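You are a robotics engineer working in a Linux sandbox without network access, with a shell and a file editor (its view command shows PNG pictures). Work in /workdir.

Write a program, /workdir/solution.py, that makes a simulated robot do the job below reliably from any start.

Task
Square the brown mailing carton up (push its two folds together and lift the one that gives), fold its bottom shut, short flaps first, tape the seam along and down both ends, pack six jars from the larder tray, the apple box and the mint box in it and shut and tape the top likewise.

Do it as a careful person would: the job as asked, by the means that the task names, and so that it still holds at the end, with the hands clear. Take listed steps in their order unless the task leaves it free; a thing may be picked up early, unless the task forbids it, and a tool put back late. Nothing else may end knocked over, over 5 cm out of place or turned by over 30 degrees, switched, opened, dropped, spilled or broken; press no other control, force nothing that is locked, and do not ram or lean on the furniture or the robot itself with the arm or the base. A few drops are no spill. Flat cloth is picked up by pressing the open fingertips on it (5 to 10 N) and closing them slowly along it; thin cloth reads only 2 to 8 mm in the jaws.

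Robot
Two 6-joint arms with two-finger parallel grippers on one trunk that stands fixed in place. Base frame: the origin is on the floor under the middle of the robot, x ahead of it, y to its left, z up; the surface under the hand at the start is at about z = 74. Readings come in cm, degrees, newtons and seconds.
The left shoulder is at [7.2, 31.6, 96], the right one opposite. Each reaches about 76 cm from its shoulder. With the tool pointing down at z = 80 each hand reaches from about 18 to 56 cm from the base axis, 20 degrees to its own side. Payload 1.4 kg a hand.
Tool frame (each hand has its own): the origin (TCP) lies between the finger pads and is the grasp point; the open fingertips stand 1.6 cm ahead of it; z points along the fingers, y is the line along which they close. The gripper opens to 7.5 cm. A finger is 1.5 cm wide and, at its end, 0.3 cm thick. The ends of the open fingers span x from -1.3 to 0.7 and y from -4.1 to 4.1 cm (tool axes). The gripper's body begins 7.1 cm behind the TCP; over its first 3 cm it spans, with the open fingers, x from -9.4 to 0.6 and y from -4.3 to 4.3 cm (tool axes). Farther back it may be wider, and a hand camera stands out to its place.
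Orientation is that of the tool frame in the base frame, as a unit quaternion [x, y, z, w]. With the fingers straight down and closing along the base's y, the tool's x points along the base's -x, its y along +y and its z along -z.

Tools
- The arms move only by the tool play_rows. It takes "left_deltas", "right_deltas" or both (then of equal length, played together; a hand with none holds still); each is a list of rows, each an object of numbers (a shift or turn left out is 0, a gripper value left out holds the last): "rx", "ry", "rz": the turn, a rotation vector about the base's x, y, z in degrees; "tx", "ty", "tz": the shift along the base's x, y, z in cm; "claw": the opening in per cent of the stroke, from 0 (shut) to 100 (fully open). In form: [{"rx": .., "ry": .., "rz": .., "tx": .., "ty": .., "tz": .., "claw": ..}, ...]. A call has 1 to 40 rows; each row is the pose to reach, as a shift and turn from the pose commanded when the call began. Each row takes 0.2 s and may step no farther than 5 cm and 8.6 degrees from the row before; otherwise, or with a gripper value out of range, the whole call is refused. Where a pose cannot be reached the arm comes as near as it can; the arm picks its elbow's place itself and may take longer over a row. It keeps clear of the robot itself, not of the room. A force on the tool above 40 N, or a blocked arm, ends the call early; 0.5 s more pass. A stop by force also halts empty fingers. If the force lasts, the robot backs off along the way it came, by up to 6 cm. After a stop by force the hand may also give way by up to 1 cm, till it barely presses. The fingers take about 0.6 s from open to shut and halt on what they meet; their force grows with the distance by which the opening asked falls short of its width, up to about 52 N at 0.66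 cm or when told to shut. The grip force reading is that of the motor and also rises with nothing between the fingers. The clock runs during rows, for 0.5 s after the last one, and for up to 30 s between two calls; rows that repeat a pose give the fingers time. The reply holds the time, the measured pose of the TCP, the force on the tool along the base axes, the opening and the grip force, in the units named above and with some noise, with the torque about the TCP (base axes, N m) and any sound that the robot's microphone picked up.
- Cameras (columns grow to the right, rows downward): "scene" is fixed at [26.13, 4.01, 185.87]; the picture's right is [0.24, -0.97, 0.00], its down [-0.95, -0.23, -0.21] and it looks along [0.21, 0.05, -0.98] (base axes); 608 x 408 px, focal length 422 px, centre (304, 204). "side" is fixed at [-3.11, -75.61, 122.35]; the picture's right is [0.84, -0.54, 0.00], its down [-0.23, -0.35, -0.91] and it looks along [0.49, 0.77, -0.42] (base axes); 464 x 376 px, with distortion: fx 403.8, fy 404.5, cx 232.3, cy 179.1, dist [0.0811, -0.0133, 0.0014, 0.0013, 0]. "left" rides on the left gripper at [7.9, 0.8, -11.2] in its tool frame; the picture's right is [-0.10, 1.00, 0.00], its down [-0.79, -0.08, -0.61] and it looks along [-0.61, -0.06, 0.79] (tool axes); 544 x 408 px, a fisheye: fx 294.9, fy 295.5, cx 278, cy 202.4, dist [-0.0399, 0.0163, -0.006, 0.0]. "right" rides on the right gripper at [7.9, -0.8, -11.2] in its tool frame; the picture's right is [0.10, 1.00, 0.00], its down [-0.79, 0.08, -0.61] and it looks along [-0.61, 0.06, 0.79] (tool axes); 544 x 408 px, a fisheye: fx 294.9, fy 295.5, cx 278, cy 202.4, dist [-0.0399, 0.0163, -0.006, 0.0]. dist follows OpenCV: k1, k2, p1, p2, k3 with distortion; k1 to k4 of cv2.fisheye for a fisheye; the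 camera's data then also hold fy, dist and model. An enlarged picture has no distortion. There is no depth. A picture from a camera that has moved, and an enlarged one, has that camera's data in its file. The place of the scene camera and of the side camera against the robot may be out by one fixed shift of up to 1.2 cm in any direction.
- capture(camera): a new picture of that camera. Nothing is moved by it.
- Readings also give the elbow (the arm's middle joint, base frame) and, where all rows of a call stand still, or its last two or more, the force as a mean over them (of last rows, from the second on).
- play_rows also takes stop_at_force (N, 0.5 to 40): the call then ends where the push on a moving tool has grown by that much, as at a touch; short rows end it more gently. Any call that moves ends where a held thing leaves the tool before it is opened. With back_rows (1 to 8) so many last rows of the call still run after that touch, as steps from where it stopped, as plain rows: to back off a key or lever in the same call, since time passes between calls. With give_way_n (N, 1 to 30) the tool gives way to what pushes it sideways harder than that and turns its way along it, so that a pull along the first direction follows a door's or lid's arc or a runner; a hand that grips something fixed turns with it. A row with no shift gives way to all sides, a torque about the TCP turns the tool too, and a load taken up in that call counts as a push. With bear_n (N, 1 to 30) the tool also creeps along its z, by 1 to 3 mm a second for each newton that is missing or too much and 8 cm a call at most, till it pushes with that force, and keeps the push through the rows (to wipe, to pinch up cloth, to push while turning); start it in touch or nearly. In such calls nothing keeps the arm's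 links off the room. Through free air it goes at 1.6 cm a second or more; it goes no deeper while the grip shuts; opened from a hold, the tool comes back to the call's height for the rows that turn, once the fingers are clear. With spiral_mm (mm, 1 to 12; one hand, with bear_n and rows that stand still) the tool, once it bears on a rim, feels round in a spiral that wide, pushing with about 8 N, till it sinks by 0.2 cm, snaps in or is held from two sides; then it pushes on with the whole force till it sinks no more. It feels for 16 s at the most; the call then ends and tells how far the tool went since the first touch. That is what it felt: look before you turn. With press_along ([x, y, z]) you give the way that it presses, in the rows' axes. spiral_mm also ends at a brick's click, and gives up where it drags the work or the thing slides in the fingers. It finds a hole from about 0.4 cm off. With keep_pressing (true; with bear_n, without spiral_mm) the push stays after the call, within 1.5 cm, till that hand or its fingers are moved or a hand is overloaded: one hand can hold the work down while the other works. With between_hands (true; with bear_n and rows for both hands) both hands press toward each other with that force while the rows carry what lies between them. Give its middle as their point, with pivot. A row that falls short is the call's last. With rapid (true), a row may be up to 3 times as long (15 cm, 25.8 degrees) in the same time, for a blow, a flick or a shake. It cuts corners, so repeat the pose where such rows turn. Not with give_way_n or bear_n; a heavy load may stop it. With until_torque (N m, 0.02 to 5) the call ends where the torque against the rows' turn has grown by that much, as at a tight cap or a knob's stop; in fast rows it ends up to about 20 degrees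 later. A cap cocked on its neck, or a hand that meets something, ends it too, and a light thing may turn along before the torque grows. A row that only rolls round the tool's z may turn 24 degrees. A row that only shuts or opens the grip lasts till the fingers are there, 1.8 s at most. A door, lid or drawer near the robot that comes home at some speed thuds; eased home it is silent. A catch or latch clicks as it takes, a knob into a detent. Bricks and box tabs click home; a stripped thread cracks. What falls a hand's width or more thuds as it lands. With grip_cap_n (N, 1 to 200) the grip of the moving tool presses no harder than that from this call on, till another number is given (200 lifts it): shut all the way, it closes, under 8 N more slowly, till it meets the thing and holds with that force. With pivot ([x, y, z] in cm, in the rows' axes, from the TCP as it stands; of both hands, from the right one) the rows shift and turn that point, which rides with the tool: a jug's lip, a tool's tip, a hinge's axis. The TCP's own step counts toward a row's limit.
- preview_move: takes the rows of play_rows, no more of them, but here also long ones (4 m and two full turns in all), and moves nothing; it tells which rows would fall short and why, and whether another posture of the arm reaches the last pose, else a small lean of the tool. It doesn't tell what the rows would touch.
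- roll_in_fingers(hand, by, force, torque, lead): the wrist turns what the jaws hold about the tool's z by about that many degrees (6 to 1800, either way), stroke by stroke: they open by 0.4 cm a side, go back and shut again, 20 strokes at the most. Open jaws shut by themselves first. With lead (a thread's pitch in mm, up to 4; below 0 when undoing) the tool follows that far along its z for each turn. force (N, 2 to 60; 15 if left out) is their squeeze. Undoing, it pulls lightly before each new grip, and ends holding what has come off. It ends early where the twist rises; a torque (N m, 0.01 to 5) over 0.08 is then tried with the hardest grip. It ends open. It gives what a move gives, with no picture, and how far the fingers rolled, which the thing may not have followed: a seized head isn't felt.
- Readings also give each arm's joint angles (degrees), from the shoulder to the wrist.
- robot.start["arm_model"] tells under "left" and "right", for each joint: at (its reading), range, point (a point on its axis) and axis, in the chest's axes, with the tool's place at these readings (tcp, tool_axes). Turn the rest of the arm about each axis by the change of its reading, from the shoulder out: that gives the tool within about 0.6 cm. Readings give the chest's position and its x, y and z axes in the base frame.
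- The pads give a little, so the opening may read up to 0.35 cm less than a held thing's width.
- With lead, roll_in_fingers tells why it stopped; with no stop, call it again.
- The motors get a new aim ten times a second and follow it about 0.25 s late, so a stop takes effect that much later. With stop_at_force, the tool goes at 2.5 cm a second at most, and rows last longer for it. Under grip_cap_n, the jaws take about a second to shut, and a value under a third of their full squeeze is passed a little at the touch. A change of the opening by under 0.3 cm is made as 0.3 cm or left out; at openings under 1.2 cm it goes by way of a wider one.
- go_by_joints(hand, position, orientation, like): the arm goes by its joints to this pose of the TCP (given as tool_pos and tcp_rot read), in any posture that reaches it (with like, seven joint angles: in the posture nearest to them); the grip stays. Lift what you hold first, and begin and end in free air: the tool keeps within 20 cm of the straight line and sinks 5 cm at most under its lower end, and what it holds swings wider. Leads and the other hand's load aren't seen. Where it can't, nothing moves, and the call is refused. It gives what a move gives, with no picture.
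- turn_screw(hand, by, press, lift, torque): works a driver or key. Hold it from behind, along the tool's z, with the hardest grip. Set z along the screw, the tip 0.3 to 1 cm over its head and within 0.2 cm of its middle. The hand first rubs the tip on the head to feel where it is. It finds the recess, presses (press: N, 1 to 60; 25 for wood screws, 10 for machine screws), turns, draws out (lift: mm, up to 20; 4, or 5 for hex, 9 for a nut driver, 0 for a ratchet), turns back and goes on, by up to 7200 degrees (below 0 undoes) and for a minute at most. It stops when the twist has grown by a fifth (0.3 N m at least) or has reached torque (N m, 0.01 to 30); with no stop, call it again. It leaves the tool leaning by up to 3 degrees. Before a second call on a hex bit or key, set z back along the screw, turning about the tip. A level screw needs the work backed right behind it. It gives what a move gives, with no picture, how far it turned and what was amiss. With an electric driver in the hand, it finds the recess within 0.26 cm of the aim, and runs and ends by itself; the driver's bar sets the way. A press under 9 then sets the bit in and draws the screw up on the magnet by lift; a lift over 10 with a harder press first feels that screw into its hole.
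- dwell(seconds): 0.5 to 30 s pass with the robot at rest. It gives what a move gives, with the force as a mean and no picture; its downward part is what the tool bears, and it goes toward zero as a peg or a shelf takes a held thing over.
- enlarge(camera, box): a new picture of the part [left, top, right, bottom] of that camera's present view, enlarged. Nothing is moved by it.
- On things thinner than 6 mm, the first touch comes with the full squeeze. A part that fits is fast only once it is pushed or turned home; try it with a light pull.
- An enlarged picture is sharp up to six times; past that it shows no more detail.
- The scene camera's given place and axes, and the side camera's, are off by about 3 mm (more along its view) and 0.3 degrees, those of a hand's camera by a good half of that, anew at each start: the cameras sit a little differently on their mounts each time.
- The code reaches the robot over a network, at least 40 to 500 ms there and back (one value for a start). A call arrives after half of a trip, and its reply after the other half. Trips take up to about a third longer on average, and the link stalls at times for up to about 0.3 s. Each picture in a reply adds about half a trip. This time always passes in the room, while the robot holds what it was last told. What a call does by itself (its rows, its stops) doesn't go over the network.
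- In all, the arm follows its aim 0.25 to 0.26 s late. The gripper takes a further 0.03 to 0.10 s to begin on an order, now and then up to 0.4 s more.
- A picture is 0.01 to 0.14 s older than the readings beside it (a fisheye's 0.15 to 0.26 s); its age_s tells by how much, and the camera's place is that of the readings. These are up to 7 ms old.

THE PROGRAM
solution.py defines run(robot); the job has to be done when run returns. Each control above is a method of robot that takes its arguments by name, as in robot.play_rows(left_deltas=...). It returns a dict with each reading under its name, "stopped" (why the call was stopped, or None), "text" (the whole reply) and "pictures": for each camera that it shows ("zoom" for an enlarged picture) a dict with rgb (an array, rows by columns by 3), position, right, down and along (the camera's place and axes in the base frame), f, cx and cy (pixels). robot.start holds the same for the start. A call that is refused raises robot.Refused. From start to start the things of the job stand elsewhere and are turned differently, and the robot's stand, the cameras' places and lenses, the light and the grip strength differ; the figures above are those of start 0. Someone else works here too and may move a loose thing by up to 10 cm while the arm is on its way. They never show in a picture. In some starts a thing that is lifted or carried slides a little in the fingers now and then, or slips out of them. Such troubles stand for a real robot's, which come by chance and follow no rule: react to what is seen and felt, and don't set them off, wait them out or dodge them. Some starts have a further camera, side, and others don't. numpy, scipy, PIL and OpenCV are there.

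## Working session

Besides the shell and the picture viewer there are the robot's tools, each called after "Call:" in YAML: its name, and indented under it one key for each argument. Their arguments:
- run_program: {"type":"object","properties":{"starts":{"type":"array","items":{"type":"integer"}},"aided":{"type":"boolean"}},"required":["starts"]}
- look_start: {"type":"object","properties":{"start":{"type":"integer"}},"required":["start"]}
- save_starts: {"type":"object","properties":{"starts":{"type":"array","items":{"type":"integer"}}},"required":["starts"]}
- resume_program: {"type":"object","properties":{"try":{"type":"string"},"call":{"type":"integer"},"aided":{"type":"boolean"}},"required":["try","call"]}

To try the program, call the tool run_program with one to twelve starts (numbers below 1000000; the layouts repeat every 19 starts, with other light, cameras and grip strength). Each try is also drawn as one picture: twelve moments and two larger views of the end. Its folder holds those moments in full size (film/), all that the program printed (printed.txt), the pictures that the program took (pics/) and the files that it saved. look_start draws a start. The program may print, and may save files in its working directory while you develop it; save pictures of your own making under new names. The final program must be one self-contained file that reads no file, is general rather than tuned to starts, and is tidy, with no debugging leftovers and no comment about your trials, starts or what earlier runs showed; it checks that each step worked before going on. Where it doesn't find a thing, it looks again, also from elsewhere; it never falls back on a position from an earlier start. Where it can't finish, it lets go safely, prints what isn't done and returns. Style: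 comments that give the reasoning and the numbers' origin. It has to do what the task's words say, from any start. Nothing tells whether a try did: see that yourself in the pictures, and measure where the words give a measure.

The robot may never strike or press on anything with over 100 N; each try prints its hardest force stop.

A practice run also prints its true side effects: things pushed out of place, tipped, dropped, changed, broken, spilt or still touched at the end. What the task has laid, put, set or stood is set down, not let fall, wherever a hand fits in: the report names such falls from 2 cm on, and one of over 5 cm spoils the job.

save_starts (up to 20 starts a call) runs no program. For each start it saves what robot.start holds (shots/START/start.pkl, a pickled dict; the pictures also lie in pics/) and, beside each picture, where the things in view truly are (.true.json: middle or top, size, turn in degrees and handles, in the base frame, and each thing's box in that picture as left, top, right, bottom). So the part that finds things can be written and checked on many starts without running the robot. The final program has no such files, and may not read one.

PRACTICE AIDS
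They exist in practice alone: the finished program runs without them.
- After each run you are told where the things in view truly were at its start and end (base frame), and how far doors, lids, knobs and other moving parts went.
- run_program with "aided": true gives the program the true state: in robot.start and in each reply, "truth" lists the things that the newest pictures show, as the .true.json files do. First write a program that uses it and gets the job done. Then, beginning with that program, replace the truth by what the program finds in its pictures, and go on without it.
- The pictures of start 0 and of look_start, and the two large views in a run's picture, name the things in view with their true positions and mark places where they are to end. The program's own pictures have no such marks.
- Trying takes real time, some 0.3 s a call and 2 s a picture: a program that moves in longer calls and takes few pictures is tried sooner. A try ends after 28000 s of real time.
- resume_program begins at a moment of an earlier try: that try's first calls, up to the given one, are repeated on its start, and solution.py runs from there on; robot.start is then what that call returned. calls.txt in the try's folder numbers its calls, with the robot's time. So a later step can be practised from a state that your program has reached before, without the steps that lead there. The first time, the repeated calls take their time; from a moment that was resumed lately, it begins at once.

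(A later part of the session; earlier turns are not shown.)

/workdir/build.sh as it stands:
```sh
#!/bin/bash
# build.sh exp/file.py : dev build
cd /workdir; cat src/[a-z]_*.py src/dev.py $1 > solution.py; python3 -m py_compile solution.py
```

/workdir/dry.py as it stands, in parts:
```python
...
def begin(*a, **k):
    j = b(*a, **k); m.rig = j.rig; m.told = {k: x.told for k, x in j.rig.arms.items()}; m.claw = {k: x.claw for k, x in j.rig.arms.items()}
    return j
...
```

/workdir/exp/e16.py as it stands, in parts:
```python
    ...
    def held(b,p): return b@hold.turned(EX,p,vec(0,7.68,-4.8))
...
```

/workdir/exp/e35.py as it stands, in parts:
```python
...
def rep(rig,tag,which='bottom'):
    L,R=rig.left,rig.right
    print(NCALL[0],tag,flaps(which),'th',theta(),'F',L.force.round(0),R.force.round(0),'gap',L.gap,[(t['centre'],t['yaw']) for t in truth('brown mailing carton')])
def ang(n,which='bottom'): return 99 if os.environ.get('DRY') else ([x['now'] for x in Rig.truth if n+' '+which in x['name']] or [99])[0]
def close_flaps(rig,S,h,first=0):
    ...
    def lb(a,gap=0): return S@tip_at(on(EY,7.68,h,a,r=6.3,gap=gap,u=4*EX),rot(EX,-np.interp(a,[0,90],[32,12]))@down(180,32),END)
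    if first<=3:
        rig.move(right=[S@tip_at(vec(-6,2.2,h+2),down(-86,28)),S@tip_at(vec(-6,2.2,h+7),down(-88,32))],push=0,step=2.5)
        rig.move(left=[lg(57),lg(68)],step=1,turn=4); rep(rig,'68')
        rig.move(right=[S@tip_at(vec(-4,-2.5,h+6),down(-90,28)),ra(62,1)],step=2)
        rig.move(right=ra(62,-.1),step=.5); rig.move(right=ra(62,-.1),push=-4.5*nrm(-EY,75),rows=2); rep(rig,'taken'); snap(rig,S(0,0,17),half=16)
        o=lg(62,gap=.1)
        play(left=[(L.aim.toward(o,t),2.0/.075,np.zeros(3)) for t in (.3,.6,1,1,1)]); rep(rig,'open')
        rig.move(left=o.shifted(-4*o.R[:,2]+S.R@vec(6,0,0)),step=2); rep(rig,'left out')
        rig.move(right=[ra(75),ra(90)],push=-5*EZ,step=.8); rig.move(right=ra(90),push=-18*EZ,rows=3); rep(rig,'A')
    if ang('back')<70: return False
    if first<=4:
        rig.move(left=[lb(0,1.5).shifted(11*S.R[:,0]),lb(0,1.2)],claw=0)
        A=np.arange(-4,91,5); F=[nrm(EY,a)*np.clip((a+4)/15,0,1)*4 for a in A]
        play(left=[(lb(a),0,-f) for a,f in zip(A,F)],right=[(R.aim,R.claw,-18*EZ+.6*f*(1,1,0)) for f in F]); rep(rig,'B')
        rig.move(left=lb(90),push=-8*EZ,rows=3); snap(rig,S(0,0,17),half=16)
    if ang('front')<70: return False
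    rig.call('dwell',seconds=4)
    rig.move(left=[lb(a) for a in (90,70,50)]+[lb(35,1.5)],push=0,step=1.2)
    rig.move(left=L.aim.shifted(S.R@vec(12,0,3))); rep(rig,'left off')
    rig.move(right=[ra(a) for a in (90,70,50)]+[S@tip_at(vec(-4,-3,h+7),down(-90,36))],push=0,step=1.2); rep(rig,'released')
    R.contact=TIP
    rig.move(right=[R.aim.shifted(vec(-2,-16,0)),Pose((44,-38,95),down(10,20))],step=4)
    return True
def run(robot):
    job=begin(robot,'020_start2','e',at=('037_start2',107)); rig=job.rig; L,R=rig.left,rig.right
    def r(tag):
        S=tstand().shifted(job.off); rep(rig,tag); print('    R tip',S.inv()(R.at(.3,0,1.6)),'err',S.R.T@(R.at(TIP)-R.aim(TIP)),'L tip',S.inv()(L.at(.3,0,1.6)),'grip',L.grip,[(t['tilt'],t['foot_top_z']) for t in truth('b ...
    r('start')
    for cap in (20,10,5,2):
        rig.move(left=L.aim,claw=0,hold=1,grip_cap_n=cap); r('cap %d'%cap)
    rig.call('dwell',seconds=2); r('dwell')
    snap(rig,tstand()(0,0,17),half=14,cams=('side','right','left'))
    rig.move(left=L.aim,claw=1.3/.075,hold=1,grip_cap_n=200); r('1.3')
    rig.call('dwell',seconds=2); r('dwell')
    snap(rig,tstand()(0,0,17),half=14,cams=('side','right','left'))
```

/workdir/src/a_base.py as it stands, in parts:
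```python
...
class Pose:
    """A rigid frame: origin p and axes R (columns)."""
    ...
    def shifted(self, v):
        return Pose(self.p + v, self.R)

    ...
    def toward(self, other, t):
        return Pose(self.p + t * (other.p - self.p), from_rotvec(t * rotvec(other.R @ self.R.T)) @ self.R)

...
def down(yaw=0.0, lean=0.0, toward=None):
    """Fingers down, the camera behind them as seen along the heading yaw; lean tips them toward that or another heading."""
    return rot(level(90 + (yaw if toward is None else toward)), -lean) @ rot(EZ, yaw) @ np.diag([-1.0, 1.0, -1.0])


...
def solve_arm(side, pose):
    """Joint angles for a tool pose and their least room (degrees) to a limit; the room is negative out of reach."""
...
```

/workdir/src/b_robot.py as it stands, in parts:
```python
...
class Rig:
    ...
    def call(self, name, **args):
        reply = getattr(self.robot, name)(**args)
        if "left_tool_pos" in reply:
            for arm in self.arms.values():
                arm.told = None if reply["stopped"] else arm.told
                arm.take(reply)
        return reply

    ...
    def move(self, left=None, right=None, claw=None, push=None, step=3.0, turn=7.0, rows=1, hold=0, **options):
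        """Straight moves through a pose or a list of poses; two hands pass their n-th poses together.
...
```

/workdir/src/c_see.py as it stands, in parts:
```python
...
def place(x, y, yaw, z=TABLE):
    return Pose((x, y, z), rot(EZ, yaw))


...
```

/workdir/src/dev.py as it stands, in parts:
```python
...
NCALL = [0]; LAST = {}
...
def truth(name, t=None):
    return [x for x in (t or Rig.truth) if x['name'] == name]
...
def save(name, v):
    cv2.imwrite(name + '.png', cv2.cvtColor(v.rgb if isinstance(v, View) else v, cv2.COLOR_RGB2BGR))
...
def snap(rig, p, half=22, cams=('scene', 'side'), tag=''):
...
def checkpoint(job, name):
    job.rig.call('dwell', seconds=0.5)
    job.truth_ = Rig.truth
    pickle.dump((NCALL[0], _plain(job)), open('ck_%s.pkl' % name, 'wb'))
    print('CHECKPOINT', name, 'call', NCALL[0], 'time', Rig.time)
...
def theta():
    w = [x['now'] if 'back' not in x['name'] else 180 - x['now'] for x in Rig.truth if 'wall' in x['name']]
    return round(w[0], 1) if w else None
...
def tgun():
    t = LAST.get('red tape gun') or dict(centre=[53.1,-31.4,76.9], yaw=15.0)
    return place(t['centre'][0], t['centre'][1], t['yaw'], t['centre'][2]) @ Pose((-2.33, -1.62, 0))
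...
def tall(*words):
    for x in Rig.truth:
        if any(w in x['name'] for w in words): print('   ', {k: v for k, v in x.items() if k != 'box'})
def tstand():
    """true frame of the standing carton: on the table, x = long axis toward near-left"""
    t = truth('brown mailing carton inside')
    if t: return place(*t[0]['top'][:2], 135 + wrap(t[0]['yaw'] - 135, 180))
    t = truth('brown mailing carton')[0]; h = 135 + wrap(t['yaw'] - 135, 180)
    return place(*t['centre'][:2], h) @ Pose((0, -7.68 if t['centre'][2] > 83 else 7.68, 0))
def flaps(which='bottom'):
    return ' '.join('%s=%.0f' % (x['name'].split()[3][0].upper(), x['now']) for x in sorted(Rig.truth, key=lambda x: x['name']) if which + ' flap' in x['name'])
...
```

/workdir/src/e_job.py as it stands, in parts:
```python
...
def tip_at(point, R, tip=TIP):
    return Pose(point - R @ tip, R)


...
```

```bash
cd /workdir && cat > exp/flaps.py <<'E'
def on(out,half,z,a,r=6.0,gap=0.0,u=0):
    a=math.radians(a); n=out*math.cos(a)+EZ*math.sin(a); d=-out*math.sin(a)+EZ*math.cos(a)
    return half*out+z*EZ+r*d+(0.175+gap)*n+u
def rep(rig,tag,which='bottom'):
    L,R=rig.left,rig.right
    print(NCALL[0],tag,flaps(which),'th',theta(),'F',L.force.round(0),R.force.round(0),'gap',L.gap,[(t['centre'],t['yaw']) for t in truth('brown mailing carton')])
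def ang(n,which='bottom'): return 99 if os.environ.get('DRY') else ([x['now'] for x in Rig.truth if n+' '+which in x['name']] or [99])[0]
def close_flaps(rig,job,h,first=0,over=105):
    L,R=rig.left,rig.right; END=vec(.3,0,1.6)
    S=tstand().shifted(job.off)
    def play(**tr):
        if rig.play({s:t+t[-1:] for s,t in tr.items()}): rig.play({s:t[-1:]*2 for s,t in tr.items()})
    def nrm(out,a): return S.R@(out*math.cos(math.radians(a))+EZ*math.sin(math.radians(a)))
    def lc(a,gap=0): return S@tip_at(on(EX,11.18,h-.4,a,r=5.4,gap=gap),down(180,np.interp(a,[0,90],[46,32])),END)
    def rs(a,gap=0): return S@tip_at(on(-EX,11.18,h-.4,a,r=5.2,gap=gap),down(np.interp(a,[30,100],[-55,-88]),np.interp(a,[0,60,100],[44,31,28]),np.interp(a,[0,30,100],[-50,-55,-86])),END)
    def lg(b,gap=0): return S@tip_at(on(-EY,7.68,h,b,r=4.4,gap=gap-.175,u=8.5*EX),rot(EX,-b)@down(180,70))
    def bar(up): return S@tip_at(vec(6,2.5,h-.22+up),down(180,-35),vec(-.5,0,1.6))
    def ra(a,gap=0): return S@tip_at(on(-EY,7.68,h,a,r=5.8,gap=gap,u=-2.5*EX),down(-90,18),END)
    def lb(a,gap=0): return S@tip_at(on(EY,7.68,h,a,r=5.2,gap=gap,u=5.5*EX),down(180,45),vec(.3,-2.5,1.6))
    if first<=0:
        rig.move(left=[lc(0,4).shifted(2*EZ),lc(0,1.5)],right=[rs(0,3).shifted(vec(-6,-9,3)),rs(0,1.5)],claw=0)
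        A=np.linspace(0,over+3,8); rig.move(left=[lc(a) for a in A],right=[rs(a) for a in A],push=-3.5*EZ,step=.8); rep(rig,'shorts')
        rig.call('dwell',seconds=4)
        rig.move(left=[lc(80),lc(55),lc(45,1.2)],right=[rs(80),rs(55),rs(45,1.2)],push=0,step=1.2); rep(rig,'off')
        S=tstand().shifted(job.off)
        g=lg(0); rig.move(left=[L.aim.shifted(S.R@vec(9,0,1)),g.shifted(-6*g.R[:,2])],right=[R.aim.shifted(2*EZ),bar(6.5).shifted(-2*S.R[:,0])],claw=dict(left=45,right=0))
        rig.move(left=g,right=bar(5),step=1.5); rig.move(left=g,claw=0,hold=3); rep(rig,'gripped'); snap(rig,S(0,0,h),half=16)
    if first<=1:
        R.contact=vec(-5,0,-1.55)
        rig.move(right=bar(-.5),push=-5*EZ,step=.8); rep(rig,'bar'); snap(rig,S(0,0,h),half=16)
        play(left=[(lg(b),0,-3*EZ*min(b/20,1)) for b in range(4,53,4)]); rep(rig,'rolled'); snap(rig,S(0,0,h),half=16)
    if ang('back')<35: return False
    if first<=2:
        rig.move(right=bar(6.5),push=0,step=1.5); R.contact=END; rep(rig,'bar off')
        play(left=[(lg(b),0,-4*EZ) for b in range(56,89,4)]); rep(rig,'A rolled')
        rig.move(right=[S@tip_at(vec(-2.5,-1.5,h+6),down(-90,24)),ra(80,1.2)],step=2.5)
        rig.move(right=ra(82),push=-4*EZ,step=.5); rep(rig,'taken'); snap(rig,S(0,0,h),half=16)
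    if ang('back')<65: return False
    if first<=3:
        o=lg(84,gap=.6)
        play(left=[(L.aim.toward(o,t),1.6/.075,np.zeros(3)) for t in (.3,.6,1,1)]); rep(rig,'open')
        rig.move(left=o.shifted(-5*o.R[:,2]),step=1.5); rep(rig,'left out')
        rig.move(right=ra(90),push=-18*EZ,rows=4); rep(rig,'A')
    if ang('back')<70: return False
    if first<=4:
        S=tstand().shifted(job.off)
        rig.move(left=[lb(0,0).shifted(S.R@vec(11,0,3))],claw=5/.075)
        rig.move(left=lb(0,1.2))
        A=np.arange(-4,91,5); F=[nrm(EY,a)*np.clip((a+4)/15,0,1)*5 for a in A]
        play(left=[(lb(a),L.claw,-f) for a,f in zip(A,F)],right=[(R.aim,R.claw,-18*EZ+.6*f*(1,1,0)) for f in F]); rep(rig,'B')
        L.contact=END; rig.move(left=lb(90),push=-20*EZ,rows=3); snap(rig,S(0,0,h),half=16)
    if ang('front')<70: return False
    rig.move(right=ra(90,4),push=0,step=1.2); rep(rig,'released')
    R.contact=TIP
    rig.move(right=[R.aim.shifted(vec(-2,-16,0)),Pose((44,-38,95),down(10,20))],step=4)
    return True
E
cat > exp/e41_.py <<'E'
def run(robot):
    job=begin(robot,'020_start2','e'); h=17.2; rig=job.rig; L,R=rig.left,rig.right
    ok=close_flaps(rig,job,h); S=tstand().shifted(job.off); snap(rig,S(0,0,17),half=16)
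    if not ok: return
    G=tgun().shifted(job.off)
    A=Pose((-3.4,0,-0.7),down(0,25)); B=Pose((-1.6,0,-0.7),down(180))
    rig.move(right=[(G@A).shifted(7*EZ),G@A],claw=60,step=2.5); rig.move(right=G@A,claw=0,hold=3)
    R.load=(A.inv()(4,1.5,0),3.7); H=place(35,-46,60,76.9)
    rig.move(right=[(G@A).shifted(6*EZ),(H@A).shifted(6*EZ),(H@A).shifted(.8*EZ)],step=2.5)
    R.load=(np.zeros(3),0)
    rig.move(right=H@A,step=.5); rig.move(right=H@A,claw=60,hold=2)
    mid=Pose(H.p+vec(0,0,12),down(-25))
    rig.move(right=[(H@A).shifted(8*EZ),mid,(H@B).shifted(8*EZ),H@B],step=2.5,turn=8); rig.move(right=H@B,claw=0,hold=3)
    R.load=(B.inv()(4,1.5,0),3.7)
    rig.move(right=(H@B).shifted(14*EZ),step=2.5)
    C=S.shifted(17.38*EZ)
    def gun(u,z,psi):
        gx=-EZ*math.cos(math.radians(psi))-EX*math.sin(math.radians(psi)); gy=-EX*math.cos(math.radians(psi))+EZ*math.sin(math.radians(psi))
        return C@Pose((u,0,z),np.column_stack([gx,gy,np.cross(gx,gy)]))@Pose((-16.45,3.4,0))@B
    rig.move(right=[Pose((42,-40,102),(H@B).toward(gun(-17,0,-15),.3).R),gun(-19,-2,-15)]); rep(rig,'gun'); tall('gun','tape')
    snap(rig,S(-8,0,20),half=22,cams=('scene','side','right'))
    checkpoint(job,'g')
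E
cat exp/flaps.py exp/e41_.py > exp/e41.py && ./build.sh exp/e41.py && python3 dry.py
```

```text
  [98] LIMIT right room -12.3 at row 17/23 [42.38 -4.17 99.04] [24. 52. 32. 97. 65. 41.]
  [99] LIMIT right room -5.4 at row 0/4 [39.51 -1.73 98.7 ] [24. 44. 55. 90. 56. 70.]
  [109] LIMIT right room -3.8 at row 4/5 [38.5  -0.62 99.08] [26. 42. 57. 88. 56. 72.]
  [110] LIMIT left room -15.0 at row 8/10 [39.52  6.5  91.36] [ 51.  37. 157. -98. 112. -79.]
  [111] LIMIT right room -11.5 at row 4/17 [41.05 -1.91 98.9 ] [29. 52. 32. 96. 70. 47.]
  [115] LIMIT left room -13.5 at row 0/5 [39.54  6.52 91.64] [  51.   34.  157. -102.  112.  -79.]
  [116] LIMIT left room -17.3 at row 3/4 [35.17  8.91 92.46] [  56.   28.  168. -105.  117.  -75.]
dry time 84
```

```bash
cd /workdir && cat > k.py <<'E'
exec(open('off.py').read())
exec(open('exp/flaps.py').read())
END=vec(.3,0,1.6)
def poses(h,lean):
    P={}
    lc=lambda a,gap=0: tip_at(on(EX,11.18,h-.4,a,r=5.4,gap=gap),down(180,np.interp(a,[0,90],[46,32])),END)
    rs=lambda a,gap=0: tip_at(on(-EX,11.18,h-.4,a,r=5.2,gap=gap),down(np.interp(a,[30,100],[-55,-88]),np.interp(a,[0,60,100],[44,31,28]),np.interp(a,[0,30,100],[-50,-55,-86])),END)
    lg=lambda b,gap=0: tip_at(on(-EY,7.68,h,b,r=4.4,gap=gap-.175,u=8.5*EX),rot(EX,-b)@down(180,lean))
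    bar=lambda up,t=0: tip_at(vec(6,2.5,h-.22+up),rot(EX,-t)@down(180,-35),vec(-.5,0,1.6))
    ra=lambda a,gap=0: tip_at(on(-EY,7.68,h,a,r=5.8,gap=gap,u=-2.5*EX),down(-90,18),END)
    lb=lambda a,gap=0: tip_at(on(EY,7.68,h,a,r=5.2,gap=gap,u=5.5*EX),down(180,45),vec(.3,-2.5,1.6))
    C=Pose((0,0,h+.18)); B=Pose((-1.6,0,-0.7),down(180))
    def gun(u,z,psi):
        gx=-EZ*math.cos(math.radians(psi))-EX*math.sin(math.radians(psi)); gy=-EX*math.cos(math.radians(psi))+EZ*math.sin(math.radians(psi))
        return C@Pose((u,0,z),np.column_stack([gx,gy,np.cross(gx,gy)]))@Pose((-16.45,3.4,0))@B
    g=lg(84)
    return dict(lc=('left',[lc(0,2),lc(50),lc(105)]),rs=('right',[rs(0,1.5),rs(50),rs(105)]),lg=('left',[lg(0),lg(40),g,g.shifted(-3.5*g.R[:,2])]),
      bar=('right',[bar(0),bar(5,8)]),ra=('right',[ra(80,2),ra(90)]),lb=('left',[lb(0,1),lb(90)]),gun=('right',[gun(-13,-3.5,-10),gun(-12,1.2,-10),gun(0,1.2,10),gun(12,1.2,40),gun(12.5,-3.5,55)]))
for lean in (60,70):
  for hd in (120,132,142):
    for x,y in ((43,-3),(43,-8),(43,-12),(47,-8),(47,-12),(40,-12)):
        S=place(x,y,hd); o={}
        for h in (17.2,10.3):
            for k,(s,ps) in poses(h,lean).items(): o[k]=min(o.get(k,99),min(solve_arm(s,S@p)[1] for p in ps))
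        print(lean,hd,x,y,' '.join('%s %3.0f'%kv for kv in o.items()),' min %.0f'%min(o.values()))
E
python3 k.py
```

```text
60 120 43 -3 lc  42 rs  40 lg -35 bar  21 ra  19 lb  53 gun  26  min -35
60 120 43 -8 lc  47 rs  34 lg -23 bar  19 ra  24 lb  61 gun  20  min -23
60 120 43 -12 lc  53 rs  28 lg -14 bar  17 ra  27 lb  64 gun  15  min -14
60 120 47 -8 lc  52 rs  29 lg -17 bar  11 ra  16 lb  63 gun  22  min -17
60 120 47 -12 lc  45 rs  23 lg -10 bar  10 ra  20 lb  61 gun  16  min -10
60 120 40 -12 lc  47 rs  31 lg -17 bar  20 ra  30 lb  62 gun  14  min -17
60 132 43 -3 lc  37 rs  23 lg -26 bar   8 ra  18 lb  50 gun  18  min -26
60 132 43 -8 lc  44 rs  17 lg -14 bar   7 ra  23 lb  59 gun  11  min -14
60 132 43 -12 lc  50 rs  11 lg  -5 bar   5 ra  25 lb  63 gun   6  min -5
60 132 47 -8 lc  51 rs   3 lg -10 bar  -2 ra  14 lb  64 gun  12  min -10
60 132 47 -12 lc  47 rs -11 lg  -3 bar  -3 ra  18 lb  57 gun   7  min -11
60 132 40 -12 lc  46 rs  16 lg  -7 bar   9 ra  29 lb  62 gun   5  min -7
60 142 43 -3 lc  37 rs  -3 lg -15 bar  -3 ra  16 lb  50 gun  10  min -15
60 142 43 -8 lc  45 rs  -7 lg  -3 bar  -3 ra  21 lb  59 gun   3  min -7
60 142 43 -12 lc  52 rs -17 lg   5 bar  -4 ra  23 lb  57 gun  -2  min -17
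60 142 47 -8 lc  51 rs -46 lg  -2 bar -15 ra   9 lb  62 gun   5  min -46
60 142 47 -12 lc  47 rs -49 lg   6 bar -15 ra  15 lb  50 gun  -0  min -49
60 142 40 -12 lc  49 rs   0 lg   6 bar   1 ra  27 lb  59 gun  -2  min -2
70 120 43 -3 lc  42 rs  40 lg -41 bar  21 ra  19 lb  53 gun  26  min -41
70 120 43 -8 lc  47 rs  34 lg -30 bar  19 ra  24 lb  61 gun  20  min -30
70 120 43 -12 lc  53 rs  28 lg -22 bar  17 ra  27 lb  64 gun  15  min -22
70 120 47 -8 lc  52 rs  29 lg -22 bar  11 ra  16 lb  63 gun  22  min -22
70 120 47 -12 lc  45 rs  23 lg -15 bar  10 ra  20 lb  61 gun  16  min -15
70 120 40 -12 lc  47 rs  31 lg -26 bar  20 ra  30 lb  62 gun  14  min -26
70 132 43 -3 lc  37 rs  23 lg -38 bar   8 ra  18 lb  50 gun  18  min -38
70 132 43 -8 lc  44 rs  17 lg -25 bar   7 ra  23 lb  59 gun  11  min -25
70 132 43 -12 lc  50 rs  11 lg -16 bar   5 ra  25 lb  63 gun   6  min -16
70 132 47 -8 lc  51 rs   3 lg -19 bar  -2 ra  14 lb  64 gun  12  min -19
70 132 47 -12 lc  47 rs -11 lg -12 bar  -3 ra  18 lb  57 gun   7  min -12
70 132 40 -12 lc  46 rs  16 lg -18 bar   9 ra  29 lb  62 gun   5  min -18
70 142 43 -3 lc  37 rs  -3 lg -28 bar  -3 ra  16 lb  50 gun  10  min -28
70 142 43 -8 lc  45 rs  -7 lg -16 bar  -3 ra  21 lb  59 gun   3  min -16
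70 142 43 -12 lc  52 rs -17 lg  -7 bar  -4 ra  23 lb  57 gun  -2  min -17
70 142 47 -8 lc  51 rs -46 lg -13 bar -15 ra   9 lb  62 gun   5  min -46
70 142 47 -12 lc  47 rs -49 lg  -5 bar -15 ra  15 lb  50 gun  -0  min -49
70 142 40 -12 lc  49 rs   0 lg  -8 bar   1 ra  27 lb  59 gun  -2  min -8
```

```bash
cd /workdir && cat > k.py <<'E'
exec(open('off.py').read())
exec(open('exp/flaps.py').read())
END=vec(.3,0,1.6)
def poses(h,lean,s):
    P={}
    lg=lambda b,gap=0: tip_at(on(s*EY,7.68,h,b,r=4.4,gap=gap-.175,u=8.5*EX),rot(EX,s*b)@down(180,lean))
    bar=lambda up,t=0: tip_at(vec(6,-2.5*s,h-.22+up),rot(EX,-t)@down(180,-35),vec(-.5,0,1.6))
    ra=lambda a,gap=0: tip_at(on(s*EY,7.68,h,a,r=5.8,gap=gap,u=-2.5*EX),down(-90,23+5*s),END)
    C=Pose((0,0,h+.18)); B=Pose((-1.6,0,-0.7),down(180))
    def gun(u,z,psi):
        gx=-EZ*math.cos(math.radians(psi))-EX*math.sin(math.radians(psi)); gy=-EX*math.cos(math.radians(psi))+EZ*math.sin(math.radians(psi))
        return C@Pose((u,0,z),np.column_stack([gx,gy,np.cross(gx,gy)]))@Pose((-16.45,3.4,0))@B
    g=lg(84)
    return dict(lg=('left',[lg(0),lg(40),g,g.shifted(-3.5*g.R[:,2])] if h>15 else [lg(0)]),
      bar=('right',[bar(0),bar(5,8)]),ra=('right',[ra(80,2),ra(90)]),gun=('right',[gun(-13,-3.5,-10),gun(-12,1.2,-10),gun(0,1.2,10),gun(12,1.2,40),gun(12.5,-3.5,55)]))
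for s,lean in ((1,70),(1,60),(-1,60)):
  for hd in (105,118,132):
    for x,y in ((43,-3),(43,-9),(47,-3),(47,-9),(47,-14)):
        S=place(x,y,hd); o={}
        for h in (17.2,10.3):
            for k,(side,ps) in poses(h,lean,s).items(): o[k]=min(o.get(k,99),min(solve_arm(side,S@p)[1] for p in ps))
        print('B' if s>0 else 'A',lean,hd,x,y,' '.join('%s %3.0f'%kv for kv in o.items()),' min %.0f'%min(o.values()))
E
python3 k.py
```

```text
B 70 105 43 -3 lg   1 bar  14 ra  42 gun  22  min 1
B 70 105 43 -9 lg   9 bar  23 ra  45 gun  22  min 9
B 70 105 47 -3 lg   0 bar  17 ra  40 gun  24  min 0
B 70 105 47 -9 lg   7 bar  18 ra  44 gun  24  min 7
B 70 105 47 -14 lg  14 bar  15 ra  45 gun  25  min 14
B 70 118 43 -3 lg   7 bar  13 ra  44 gun  25  min 7
B 70 118 43 -9 lg   7 bar  13 ra  46 gun  20  min 7
B 70 118 47 -3 lg  14 bar -16 ra  41 gun  28  min -16
B 70 118 47 -9 lg  14 bar   0 ra  44 gun  22  min 0
B 70 118 47 -14 lg  15 bar   0 ra  44 gun  15  min 0
B 70 132 43 -3 lg  -8 bar  -7 ra  43 gun  18  min -8
B 70 132 43 -9 lg  -4 bar  -2 ra  44 gun  10  min -4
B 70 132 47 -3 lg  -0 bar -43 ra  39 gun  19  min -43
B 70 132 47 -9 lg   2 bar -25 ra  41 gun  11  min -25
B 70 132 47 -14 lg   6 bar -23 ra  41 gun   5  min -23
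B 60 105 43 -3 lg -28 bar  14 ra  42 gun  22  min -28
B 60 105 43 -9 lg   1 bar  23 ra  45 gun  22  min 1
B 60 105 47 -3 lg -44 bar  17 ra  40 gun  24  min -44
B 60 105 47 -9 lg   1 bar  18 ra  44 gun  24  min 1
B 60 105 47 -14 lg   4 bar  15 ra  45 gun  25  min 4
B 60 118 43 -3 lg   6 bar  13 ra  44 gun  25  min 6
B 60 118 43 -9 lg  15 bar  13 ra  46 gun  20  min 13
B 60 118 47 -3 lg   5 bar -16 ra  41 gun  28  min -16
B 60 118 47 -9 lg  13 bar   0 ra  44 gun  22  min 0
B 60 118 47 -14 lg  19 bar   0 ra  44 gun  15  min 0
B 60 132 43 -3 lg   5 bar  -7 ra  43 gun  18  min -7
B 60 132 43 -9 lg   6 bar  -2 ra  44 gun  10  min -2
B 60 132 47 -3 lg  12 bar -43 ra  39 gun  19  min -43
B 60 132 47 -9 lg  12 bar -25 ra  41 gun  11  min -25
B 60 132 47 -14 lg  14 bar -23 ra  41 gun   5  min -23
A 60 105 43 -3 lg -12 bar  13 ra  20 gun  22  min -12
A 60 105 43 -9 lg  -5 bar  22 ra  26 gun  22  min -5
A 60 105 47 -3 lg  -5 bar  16 ra  -0 gun  24  min -5
A 60 105 47 -9 lg   0 bar  25 ra  19 gun  24  min 0
A 60 105 47 -14 lg   6 bar  24 ra  23 gun  25  min 6
A 60 118 43 -3 lg -14 bar  23 ra  19 gun  25  min -14
A 60 118 43 -9 lg  -4 bar  21 ra  25 gun  20  min -4
A 60 118 47 -3 lg  -8 bar  15 ra -14 gun  28  min -14
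A 60 118 47 -9 lg   0 bar  13 ra  18 gun  22  min 0
A 60 118 47 -14 lg   7 bar  10 ra  22 gun  15  min 7
A 60 132 43 -3 lg  -7 bar   8 ra  18 gun  18  min -7
A 60 132 43 -9 lg   3 bar   7 ra  24 gun  10  min 3
A 60 132 47 -3 lg  -4 bar  -4 ra -19 gun  19  min -19
A 60 132 47 -9 lg   6 bar  -2 ra  15 gun  11  min -2
A 60 132 47 -14 lg  13 bar  -4 ra  19 gun   5  min -4
```

```bash
cd /workdir && cat exp/e16.py; cat exp/e15.py; cat exp/e10.py
```

```text
def run(robot):
    job=begin(robot,'019_start2','d'); rig=job.rig; L,R=rig.left,rig.right
    T=tbox().shifted(job.off); th=theta(); L.contact=R.contact=TIP
    box=T@Pose((0,-15*math.cos(math.radians(th)),0.35+15*math.sin(math.radians(th))-7.5),np.column_stack([EY,EZ,EX]))
    hold=Pose((0.5,7.68,-12.3+1.5),tool_axes(rot(EY,-42)@EZ,EX))
    def held(b,p): return b@hold.turned(EX,p,vec(0,7.68,-4.8))
    grip=held(box,22); back=grip.shifted(-5*grip.R[:,2])
    rig.move(left=[back.shifted(3*EZ),back],claw=100); rig.move(left=grip,step=1.5); snap(rig,box.p,cams=('side',))
    rig.move(left=grip,claw=0,hold=4,grip_cap_n=20); show(rig,'grip',['left']); tshow()
    corners=np.array([[x,y,z] for x in (-11,11) for y in (-7.85,7.85) for z in (-12.3,12.3)])
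    path=[]; c1=vec(44,-3,0)
    for t in np.linspace(0,1,13):
        b=Pose(box.p+t*(c1-box.p),rot(EZ,t*(132-heading(box.R[:,0])))@rot(box.R[:,0],90*t)@box.R)
        b.p[2]+=TABLE+min(1,t*8)*2.0-b(corners)[:,2].min(); path.append(held(b,22-10*t))
    rig.move(left=path[:5],step=1.5,turn=5); snap(rig,box.p+5*EZ,cams=('side',))
    rig.move(left=path[5:9],step=1.5,turn=5); snap(rig,box.p+5*EZ,cams=('side',))
    rig.move(left=path[9:],step=1.5,turn=5); snap(rig,box.p+5*EZ,cams=('side',))
    end=held(b.shifted(-2*EZ),0)
    rig.move(left=end,step=0.5,turn=3); show(rig,'down',['left'])
    rig.move(left=end,claw=50,hold=2,grip_cap_n=200); rig.move(left=end.shifted(-5*end.R[:,2])); rig.move(left=Pose((20,42,100),down(0,20)))
    snap(rig,vec(44,-3,88)); tall('carton')
    save('card',rig.close_up(vec(84,-3,90),16))
    checkpoint(job,'e')
def run(robot):
    job=begin(robot,'015_start2','b'); rig=job.rig; L,R=rig.left,rig.right
    T=tbox().shifted(job.off); G=place(45,-4,0)
    relL,relR=T.inv()@L.aim,T.inv()@R.aim
    print(relL(L.contact),relR(R.contact),theta())
    def rt(T,th,lean,fwd,drop):
        c=vec(-2,-11-15*math.cos(math.radians(th)),0.7+15*math.sin(math.radians(th)))
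        c+=drop*vec(0,1/math.tan(math.radians(th)),-1)+vec(0,-0.35/math.sin(math.radians(th)),0)
        return T@tip_at(c,rot(EY,-fwd)@rot(EX,lean)@down(0),R.contact)
    u=unit(vec(0,22,-15))
    rig.move(left=G@relL,right=rt(G,90,29,22,1.0),push={'left':-3*u,'right':3*u},step=1.2,turn=4); tshow('carried')
    rig.move(right=rt(G,92,12,22,1.45),step=.6,turn=4); show(rig,'straddle',['right'])
    rig.move(right=rt(G,92,12,22,1.45),push=vec(0,2,-7),rows=3); show(rig,'press',['right']); print(theta())
    snap(rig,G(0,0,10),cams=('side',))
    rig.move(left=[L.aim.shifted(vec(0,3,3)),L.aim.shifted(vec(-4,10,14))],push=0); print(theta())
    rig.move(right=[rt(G,t,12,22,1.45) for t in np.arange(96,133,4)],push=vec(0,1,-6),step=1); print(theta(),R.force)
    for k in range(2): rig.call('dwell',seconds=4); print(theta())
    for t in (115,100,85):
        rig.move(right=rt(G,t,12,22,1.45).shifted(vec(0,-1,1)*(t<=100)),push=0,step=0.8); print(t,theta())
    rig.move(right=R.aim.shifted(vec(-3,-4,4))); print('rest',theta()); rig.move(right=Pose((25,-35,98),down(20))); print(theta())
    checkpoint(job,'d')
    T=tbox().shifted(job.off); th=theta(); L.contact=R.contact=TIP
    box=T@Pose((0,-15*math.cos(math.radians(th)),0.35+15*math.sin(math.radians(th))-7.5),np.column_stack([EY,EZ,EX]))
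    hold=Pose((0.5,7.68,-12.3+1.5),tool_axes(rot(EY,-42)@EZ,EX))
    def held(b,p): return b@hold.turned(EX,p,vec(0,7.68,-4.8))
    grip=held(box,22); back=grip.shifted(-5*grip.R[:,2])
    rig.move(left=[back.shifted(3*EZ),back],claw=100); rig.move(left=grip,step=1.5); snap(rig,box.p,cams=('side',))
    rig.move(left=grip,claw=0,hold=4,grip_cap_n=20); show(rig,'grip',['left']); tshow()
    corners=np.array([[x,y,z] for x in (-11,11) for y in (-7.85,7.85) for z in (-12.3,12.3)])
    path=[]; c1=vec(44,-3,0)
    for t in np.linspace(0,1,13):
        b=Pose(box.p+t*(c1-box.p),rot(EZ,t*(132-heading(box.R[:,0])))@rot(box.R[:,0],90*t)@box.R)
        b.p[2]+=TABLE+min(1,t*8)*2.0-b(corners)[:,2].min(); path.append(held(b,22-10*t))
    rig.move(left=path[:5],step=1.5,turn=5); snap(rig,box.p+5*EZ,cams=('side',))
    rig.move(left=path[5:9],step=1.5,turn=5); snap(rig,box.p+5*EZ,cams=('side',))
    rig.move(left=path[9:],step=1.5,turn=5); snap(rig,box.p+5*EZ,cams=('side',))
    end=held(b.shifted(-2*EZ),0)
    rig.move(left=end,step=0.5,turn=3); show(rig,'down',['left'])
    rig.move(left=end,claw=50,hold=2,grip_cap_n=200); rig.move(left=end.shifted(-5*end.R[:,2])); rig.move(left=Pose((20,42,100),down(0,20)))
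    snap(rig,vec(44,-3,88)); tall('carton inside'); 
    save('card',rig.close_up(vec(84,-3,90),16))
    checkpoint(job,'e')
def run(robot):
    job=begin(robot,'006_start2','a'); rig=job.rig
    off=job.off=job.flat.p-tframe().p
    F=job.flat; G=place(33,-10,0)
    def pads(F,dz): return {s:F@tip_at(vec(0,11*hand_sign(s),1.0+dz[s]),down(0)) for s in SIDES}
    z0={s:0 for s in SIDES}
    rig.move(**pads(F,{s:3 for s in SIDES}),claw=0); rig.move(**pads(F,{s:.8 for s in SIDES}),step=1)
    dz=rig.feel(pads(F,z0))
    rig.move(**pads(F,dz),push=-3*EZ,rows=2)
    rig.move(**pads(G,dz),push=-3*EZ+4*unit(G.p-F.p),step=1.2,turn=3)
    rig.move(**pads(G,dz),push=-3*EZ);rig.move(**pads(G,{s:4 for s in SIDES}),push=0)
    F=tframe().shifted(off); print(F.p,heading(F.R[:,0]))
    rig.left.contact=vec(-0.3,-0.3,1.6); rig.right.contact=vec(-0.3,-3.75,1.6)
    dz=dict(z0)
    def at(gap,zl,zr,th=2,ll=30):
        c=vec(-2,-3.5-15*math.cos(math.radians(th))-gap,zr+15*math.sin(math.radians(th))-0.52+dz['right'])
        return dict(left=F@tip_at(vec(-2,18.5+gap,zl+dz['left']),rot(EX,-ll)@down(0),rig.left.contact),
                    right=F@tip_at(c,rot(EX,14+th/6)@down(0),rig.right.contact))
    rig.move(**at(1.2,4,4),claw=dict(left=0,right=100)); rig.move(**at(1.2,1.2,1),step=1.5)
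    d=rig.feel(at(1.2,0.3,0)); print(d); dz.update(d)
    rig.move(**at(1.2,0.33,0.75),push=0); rig.move(**at(0,0.33,0.75),step=0.4)
    y=F.R[:,1]
    def rep(tag):
        o=[]
        for s,a in rig.arms.items():
            t=F.inv()@a.at; o.append('%s %s F %s'%(s[0],(t(a.contact)-dz[s]*EZ).round(1)[1:],(F.R.T@a.force).round(0)[1:]))
        c=truth('brown mailing carton')
        print(NCALL[0],tag,*o,theta(),c[0]['foot_top_z'][1] if c else '')
    for f,th in ((6,2),(6,10),(10,10),(14,10),(18,10),(22,10),(26,10)):
        rig.move(**at(0,0.33,0.75,th),push={'left':-f*y,'right':f*y},step=0.5,rows=3,hold=1); rep(f)
        if theta()>4: break
    else: return
    for th,f in ((16,11),(24,9),(35,6),(50,4),(70,3),(90,2)):
        u=unit(F(0,18.5,0)-at(0,0,0,th)['right'](rig.right.contact))
        rig.move(**at(0,0.33,0.75,th),push={'left':-f*u,'right':f*u},step=0.8,rows=3); rep(th)
    checkpoint(job,'b')
    for top in (90,115,135):
        ll=30 if top==90 else 45
        rig.move(**at(0,0.33,0.75,min(top,95),ll=ll),step=1.2); 
        if top>95: rig.move(right=[at(0,0.33,1.0,t)['right'] for t in np.arange(100,top+1,5)],step=1.2)
        rep(top); snap(rig,F(0,5,7),cams=('side',))
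        th=top
        while theta()<th+12 and th>15:
            th-=15; rig.move(right=at(0,0.33,0.75,th)['right'],push=0,step=1.2); rep(' back %d'%th)
        F=tframe().shifted(off)
        rig.move(**at(0,0.33,0.75,th,ll=30))
        rig.move(right=[at(0,0.33,0.75,t)['right'] for t in np.arange(th,91,5)] or rig.right.aim,step=1.2)
```

```bash
cd /workdir && python3 - <<'E'
s=open('exp/flaps.py').read()
s=s.replace("def lg(b,gap=0): return S@tip_at(on(-EY,7.68,h,b,r=4.4,gap=gap-.175,u=8.5*EX),rot(EX,-b)@down(180,70))","def lg(b,gap=0): return S@tip_at(on(EY,7.68,h,b,r=4.2,gap=gap-.175,u=8.6*EX),rot(EX,b)@down(180,66))")
s=s.replace("def bar(up): return S@tip_at(vec(6,2.5,h-.22+up),down(180,-35),vec(-.5,0,1.6))","def bar(up): return S@tip_at(vec(6,-2.4,h-.22+up),rot(EX,-max(up-2,0)*2)@down(180,-35),vec(-.5,0,1.6))")
s=s.replace("on(-EY,7.68,h,a,r=5.8,gap=gap,u=-2.5*EX),down(-90,18),END)","on(EY,7.68,h,a,r=5.6,gap=gap,u=-2.5*EX),down(-90,27),END)")
s=s.replace("on(EY,7.68,h,a,r=5.2,gap=gap,u=5.5*EX),down(180,45),vec(.3,-2.5,1.6))","on(-EY,7.68,h,a,r=5.2,gap=gap,u=5.5*EX),down(180,45),vec(.3,2.5,1.6))")
s=s.replace("F=[nrm(EY,a)","F=[nrm(-EY,a)")
s=s.replace("ang('back')","ang('XX')").replace("ang('front')","ang('back')").replace("ang('XX')","ang('front')")
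s=s.replace("S@tip_at(vec(-2.5,-1.5,h+6),down(-90,24))","S@tip_at(vec(-2.5,1,h+7),down(-90,30))")
s=s.replace("bar(6.5).shifted(-2*S.R[:,0])","bar(6).shifted(-2*S.R[:,0])").replace("right=bar(6.5),push=0","right=bar(6),push=0")
s=s.replace("rig.move(right=[R.aim.shifted(vec(-2,-16,0)),Pose((44,-38,95),down(10,20))],step=4)","rig.move(right=[R.aim.shifted(vec(-2,-16,0)),Pose((44,-38,95),down(10,20))],step=4)")
open('exp/flaps.py','w').write(s)
e=open('exp/e16.py').read().split('\n')
e=[l for l in e if 'save(' not in l and 'checkpoint' not in l]
e='\n'.join(e).replace("; snap(rig,box.p,cams=('side',))","").replace("; snap(rig,box.p+5*EZ,cams=('side',))","").replace("vec(44,-3,0)","vec(43.5,-9,0)").replace("132-heading","113-heading").replace("held(box,22)","held(box,15)").replace("22-10*t","15-5*t").replace("snap(rig,vec(44,-3,88)); tall('carton')","rep(rig,'stands'); checkpoint(job,'e')")
r=open('exp/e41_.py').read().split('\n')
open('exp/e42_.py','w').write(e+"    h=17.2\n"+'\n'.join(r[2:]))
# dry variant: pretend the carton stands at the new place
open('exp/e42d_.py','w').write("_ts=tstand\ndef tstand(): return place(43.5,-9,113)\n"+e+"    h=17.2\n"+'\n'.join(r[2:]))
E
cat exp/flaps.py exp/e42d_.py > exp/e42.py && ./build.sh exp/e42.py && python3 dry.py
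```

```text
  [81] LIMIT left room -2.1 at row 7/8 [51.33 -5.13 99.01] [ 31.  57.  23.  66.  59. -16.]
dry time 108
```

```bash
cd /workdir && cat exp/flaps.py exp/e42_.py > exp/e42.py && ./build.sh exp/e42.py && tail -45 solution.py | head -22
```

```text
    R.contact=TIP
    rig.move(right=[R.aim.shifted(vec(-2,-16,0)),Pose((44,-38,95),down(10,20))],step=4)
    return True
def run(robot):
    job=begin(robot,'019_start2','d'); rig=job.rig; L,R=rig.left,rig.right
    T=tbox().shifted(job.off); th=theta(); L.contact=R.contact=TIP
    box=T@Pose((0,-15*math.cos(math.radians(th)),0.35+15*math.sin(math.radians(th))-7.5),np.column_stack([EY,EZ,EX]))
    hold=Pose((0.5,7.68,-12.3+1.5),tool_axes(rot(EY,-42)@EZ,EX))
    def held(b,p): return b@hold.turned(EX,p,vec(0,7.68,-4.8))
    grip=held(box,15); back=grip.shifted(-5*grip.R[:,2])
    rig.move(left=[back.shifted(3*EZ),back],claw=100); rig.move(left=grip,step=1.5)
    rig.move(left=grip,claw=0,hold=4,grip_cap_n=20); show(rig,'grip',['left']); tshow()
    corners=np.array([[x,y,z] for x in (-11,11) for y in (-7.85,7.85) for z in (-12.3,12.3)])
    path=[]; c1=vec(43.5,-9,0)
    for t in np.linspace(0,1,13):
        b=Pose(box.p+t*(c1-box.p),rot(EZ,t*(113-heading(box.R[:,0])))@rot(box.R[:,0],90*t)@box.R)
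        b.p[2]+=TABLE+min(1,t*8)*2.0-b(corners)[:,2].min(); path.append(held(b,15-5*t))
    rig.move(left=path[:5],step=1.5,turn=5)
    rig.move(left=path[5:9],step=1.5,turn=5)
    rig.move(left=path[9:],step=1.5,turn=5)
    end=held(b.shifted(-2*EZ),0)
    rig.move(left=end,step=0.5,turn=3); show(rig,'down',['left'])
```

Call:
resume_program:
  try: "019_start2"
  call: 75
  aided: true

```text
start 2: the program ran to its end; ended at 206 s after 28 calls; force stops 0; side effects: pc carton right bottom is still touched; picture: runs/041_start2/film.png
truly, at the start (base frame, cm): brown mailing carton middle [42.4, 0.3, 74.2], turned -110.0 degrees; jar middle [57.4, 30.7, 77.7], turned -90.0 degrees; brown mailing carton inside top [38.4, 1.7, 81.8], turned -110.0 degrees; jar middle [57.4, 22.3, 77.7], turned -81.0 degrees; jar middle [49.5, 30.7, 77.7], turned -81.0 degrees; jar middle [49.5, 22.3, 77.7], turned -99.0 degrees; jar middle [41.6, 30.7, 77.7], turned -99.0 degrees; jar middle [41.6, 22.3, 77.7], turned -90.0 degrees; apple box middle [43.8, -51.8, 77.6], turned -102.0 degrees; mint box middle [56.1, -49.3, 77.6], turned -58.0 degrees; brown mailing carton back bottom flap middle [29.1, -10.8, 75.1], turned to 0.0 degrees (shut 90.0, open 0.0); brown mailing carton back wall middle [37.1, -13.8, 75.1], turned to 178.0 degrees (shut 90.0, open 0.0); brown mailing carton right bottom flap middle [28.2, -14.2, 74.4], turned to -0.0 degrees (shut 90.0, open 0.0); brown mailing carton right wall middle [35.9, -17.1, 74.4], turned to 2.0 degrees (shut 90.0, open 0.0); brown mailing carton back top flap middle [45.2, -16.8, 75.1], turned to 0.0 degrees (shut 90.0, open 0.0); brown mailing carton right top flap middle [43.6, -19.9, 74.4], turned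 to -0.0 degrees (shut 90.0, open 0.0)
truly, at the end (base frame, cm): brown mailing carton middle [39.3, -20.2, 86.8], turned -59.0 degrees; jar middle [57.4, 30.7, 77.7], turned -90.0 degrees; brown mailing carton inside top [46.0, -16.4, 91.0], turned -59.0 degrees; jar middle [57.4, 22.3, 77.7], turned -81.0 degrees; jar middle [49.5, 30.7, 77.7], turned -81.0 degrees; jar middle [49.5, 22.3, 77.7], turned -99.0 degrees; jar middle [41.6, 30.7, 77.7], turned -99.0 degrees; jar middle [41.6, 22.3, 77.7], turned -90.0 degrees; apple box middle [43.8, -51.8, 77.6], turned -102.0 degrees; mint box middle [56.1, -49.3, 77.6], turned -58.0 degrees; brown mailing carton left bottom flap middle [40.7, -7.7, 95.5], turned to 6.9 degrees (shut 90.0, open 0.0); brown mailing carton left wall middle [40.3, -7.0, 87.3], turned to 86.8 degrees (shut 90.0, open 0.0); brown mailing carton back wall middle [52.9, -13.0, 86.8], turned to 93.2 degrees (shut 90.0, open 0.0); brown mailing carton back bottom flap middle [53.1, -13.3, 95.4], turned to -1.4 degrees (shut 90.0, open 0.0); brown mailing carton left top flap middle [40.2, -6.7, 79.0], turned to 0.0 degrees (shut 90.0, open 0.0); brown mailing carton front bottom flap middle [39.5, -20.5, 95.4], turned to 0.6 degrees (shut 90.0, open 0.0)
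truly, parts that move: brown mailing carton back bottom flap turns from 90 (shut) to 0 (open) degrees: 0 at the start, -9.8 to 0.1 on the way, -1.4 at the end; brown mailing carton back wall turns from 90 (shut) to 0 (open) degrees: 178 at the start, 45 to 178 on the way, 93.2 at the end; brown mailing carton right bottom flap turns from 90 (shut) to 0 (open) degrees: -0 at the start, -0 to 48.2 on the way, 48.1 at the end; brown mailing carton right wall turns from 90 (shut) to 0 (open) degrees: 2 at the start, 2 to 135 on the way, 86.4 at the end; brown mailing carton back top flap turns from 90 (shut) to 0 (open) degrees: 0 at the start, 0 to 0 on the way, 0 at the end; brown mailing carton right top flap turns from 90 (shut) to 0 (open) degrees: -0 at the start, -0 to -0 on the way, -0 at the end; brown mailing carton front top flap turns from 90 (shut) to 0 (open) degrees: 0 at the start, 0 to 1.4 on the way, 1.4 at the end; brown mailing carton left wall turns from 90 (shut) to 0 (open) degrees: 2 at the start, 2 to 118.9 on the way, 86.8 at the end
[78] grip l aim [33.8 -2.5 91.1] err [-0.07 -0.03  0.29] [-0.1 -1.1 -0.3] F [0. 1. 1.] gap 0.31 q [ 61  21 154 -76 102 -70]
[78] T : C [43.1, -4.7, 74.5] yaw -95 tilt 3; backB=-10; backW=89; frontB=1; leftB=0; leftW=91; rightB=-0
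  [81] LIMIT left room -2.1 at row 7/8 [51.33 -5.13 99.01] [ 31.  57.  23.  66.  59. -16.]
[82] down l aim [50.4 -5.5 97.1] err [-0.    0.04  0.07] [-0.2 -0.1  0.2] F [ 4. -3.  3.] gap 0.31 q [ 34  41  56  44  68 -18]
85 stands F=1 R=-0 th 88.4 F [-0. -1. -2.] [-0.  0. -1.] gap 3.71 [([35.9, -11.8, 86.4], -67.0)]
CHECKPOINT e call 86 time 169.3
88 shorts B=-1 F=1 L=13 R=48 th 87.0 F [-2.  5. 17.] [2. 0. 1.] gap 0.0 [([38.4, -16.8, 86.4], -63.0)]
90 off B=-1 F=1 L=7 R=48 th 86.4 F [ 2. -2.  0.] [ 2.  0. -1.] gap 0.0 [([38.5, -17.4, 86.4], -63.0)]
93 gripped B=-1 F=1 L=7 R=48 th 86.4 F [0. 1. 0.] [ 1. -0.  0.] gap 0.0 [([38.6, -19.9, 86.4], -56.0)]
[95] T : C [38.6, -19.9, 86.4] yaw -56 tilt 90; backB=-1; backW=94; frontB=1; leftB=7; leftW=86; rightB=48
96 bar B=-1 F=1 L=7 th 86.8 F [-1.  1. -0.] [-3.  1.  2.] gap 0.0 [([39.3, -20.2, 86.8], -59.0)]
[98] T : C [39.3, -20.2, 86.8] yaw -59 tilt 90; backB=-1; backW=93; frontB=1; leftB=7; leftT=0; leftW=87
99 rolled B=-1 F=1 L=7 th 86.8 F [-2.  1. -1.] [-3.  1.  1.] gap 0.0 [([39.3, -20.2, 86.8], -59.0)]
[101] T : C [39.3, -20.2, 86.8] yaw -59 tilt 90; backB=-1; backW=93; frontB=1; leftB=7; leftT=0; leftW=87
[103] T : C [39.3, -20.2, 86.8] yaw -59 tilt 90; backB=-1; backW=93; frontB=1; leftB=7; leftT=0; leftW=87
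```

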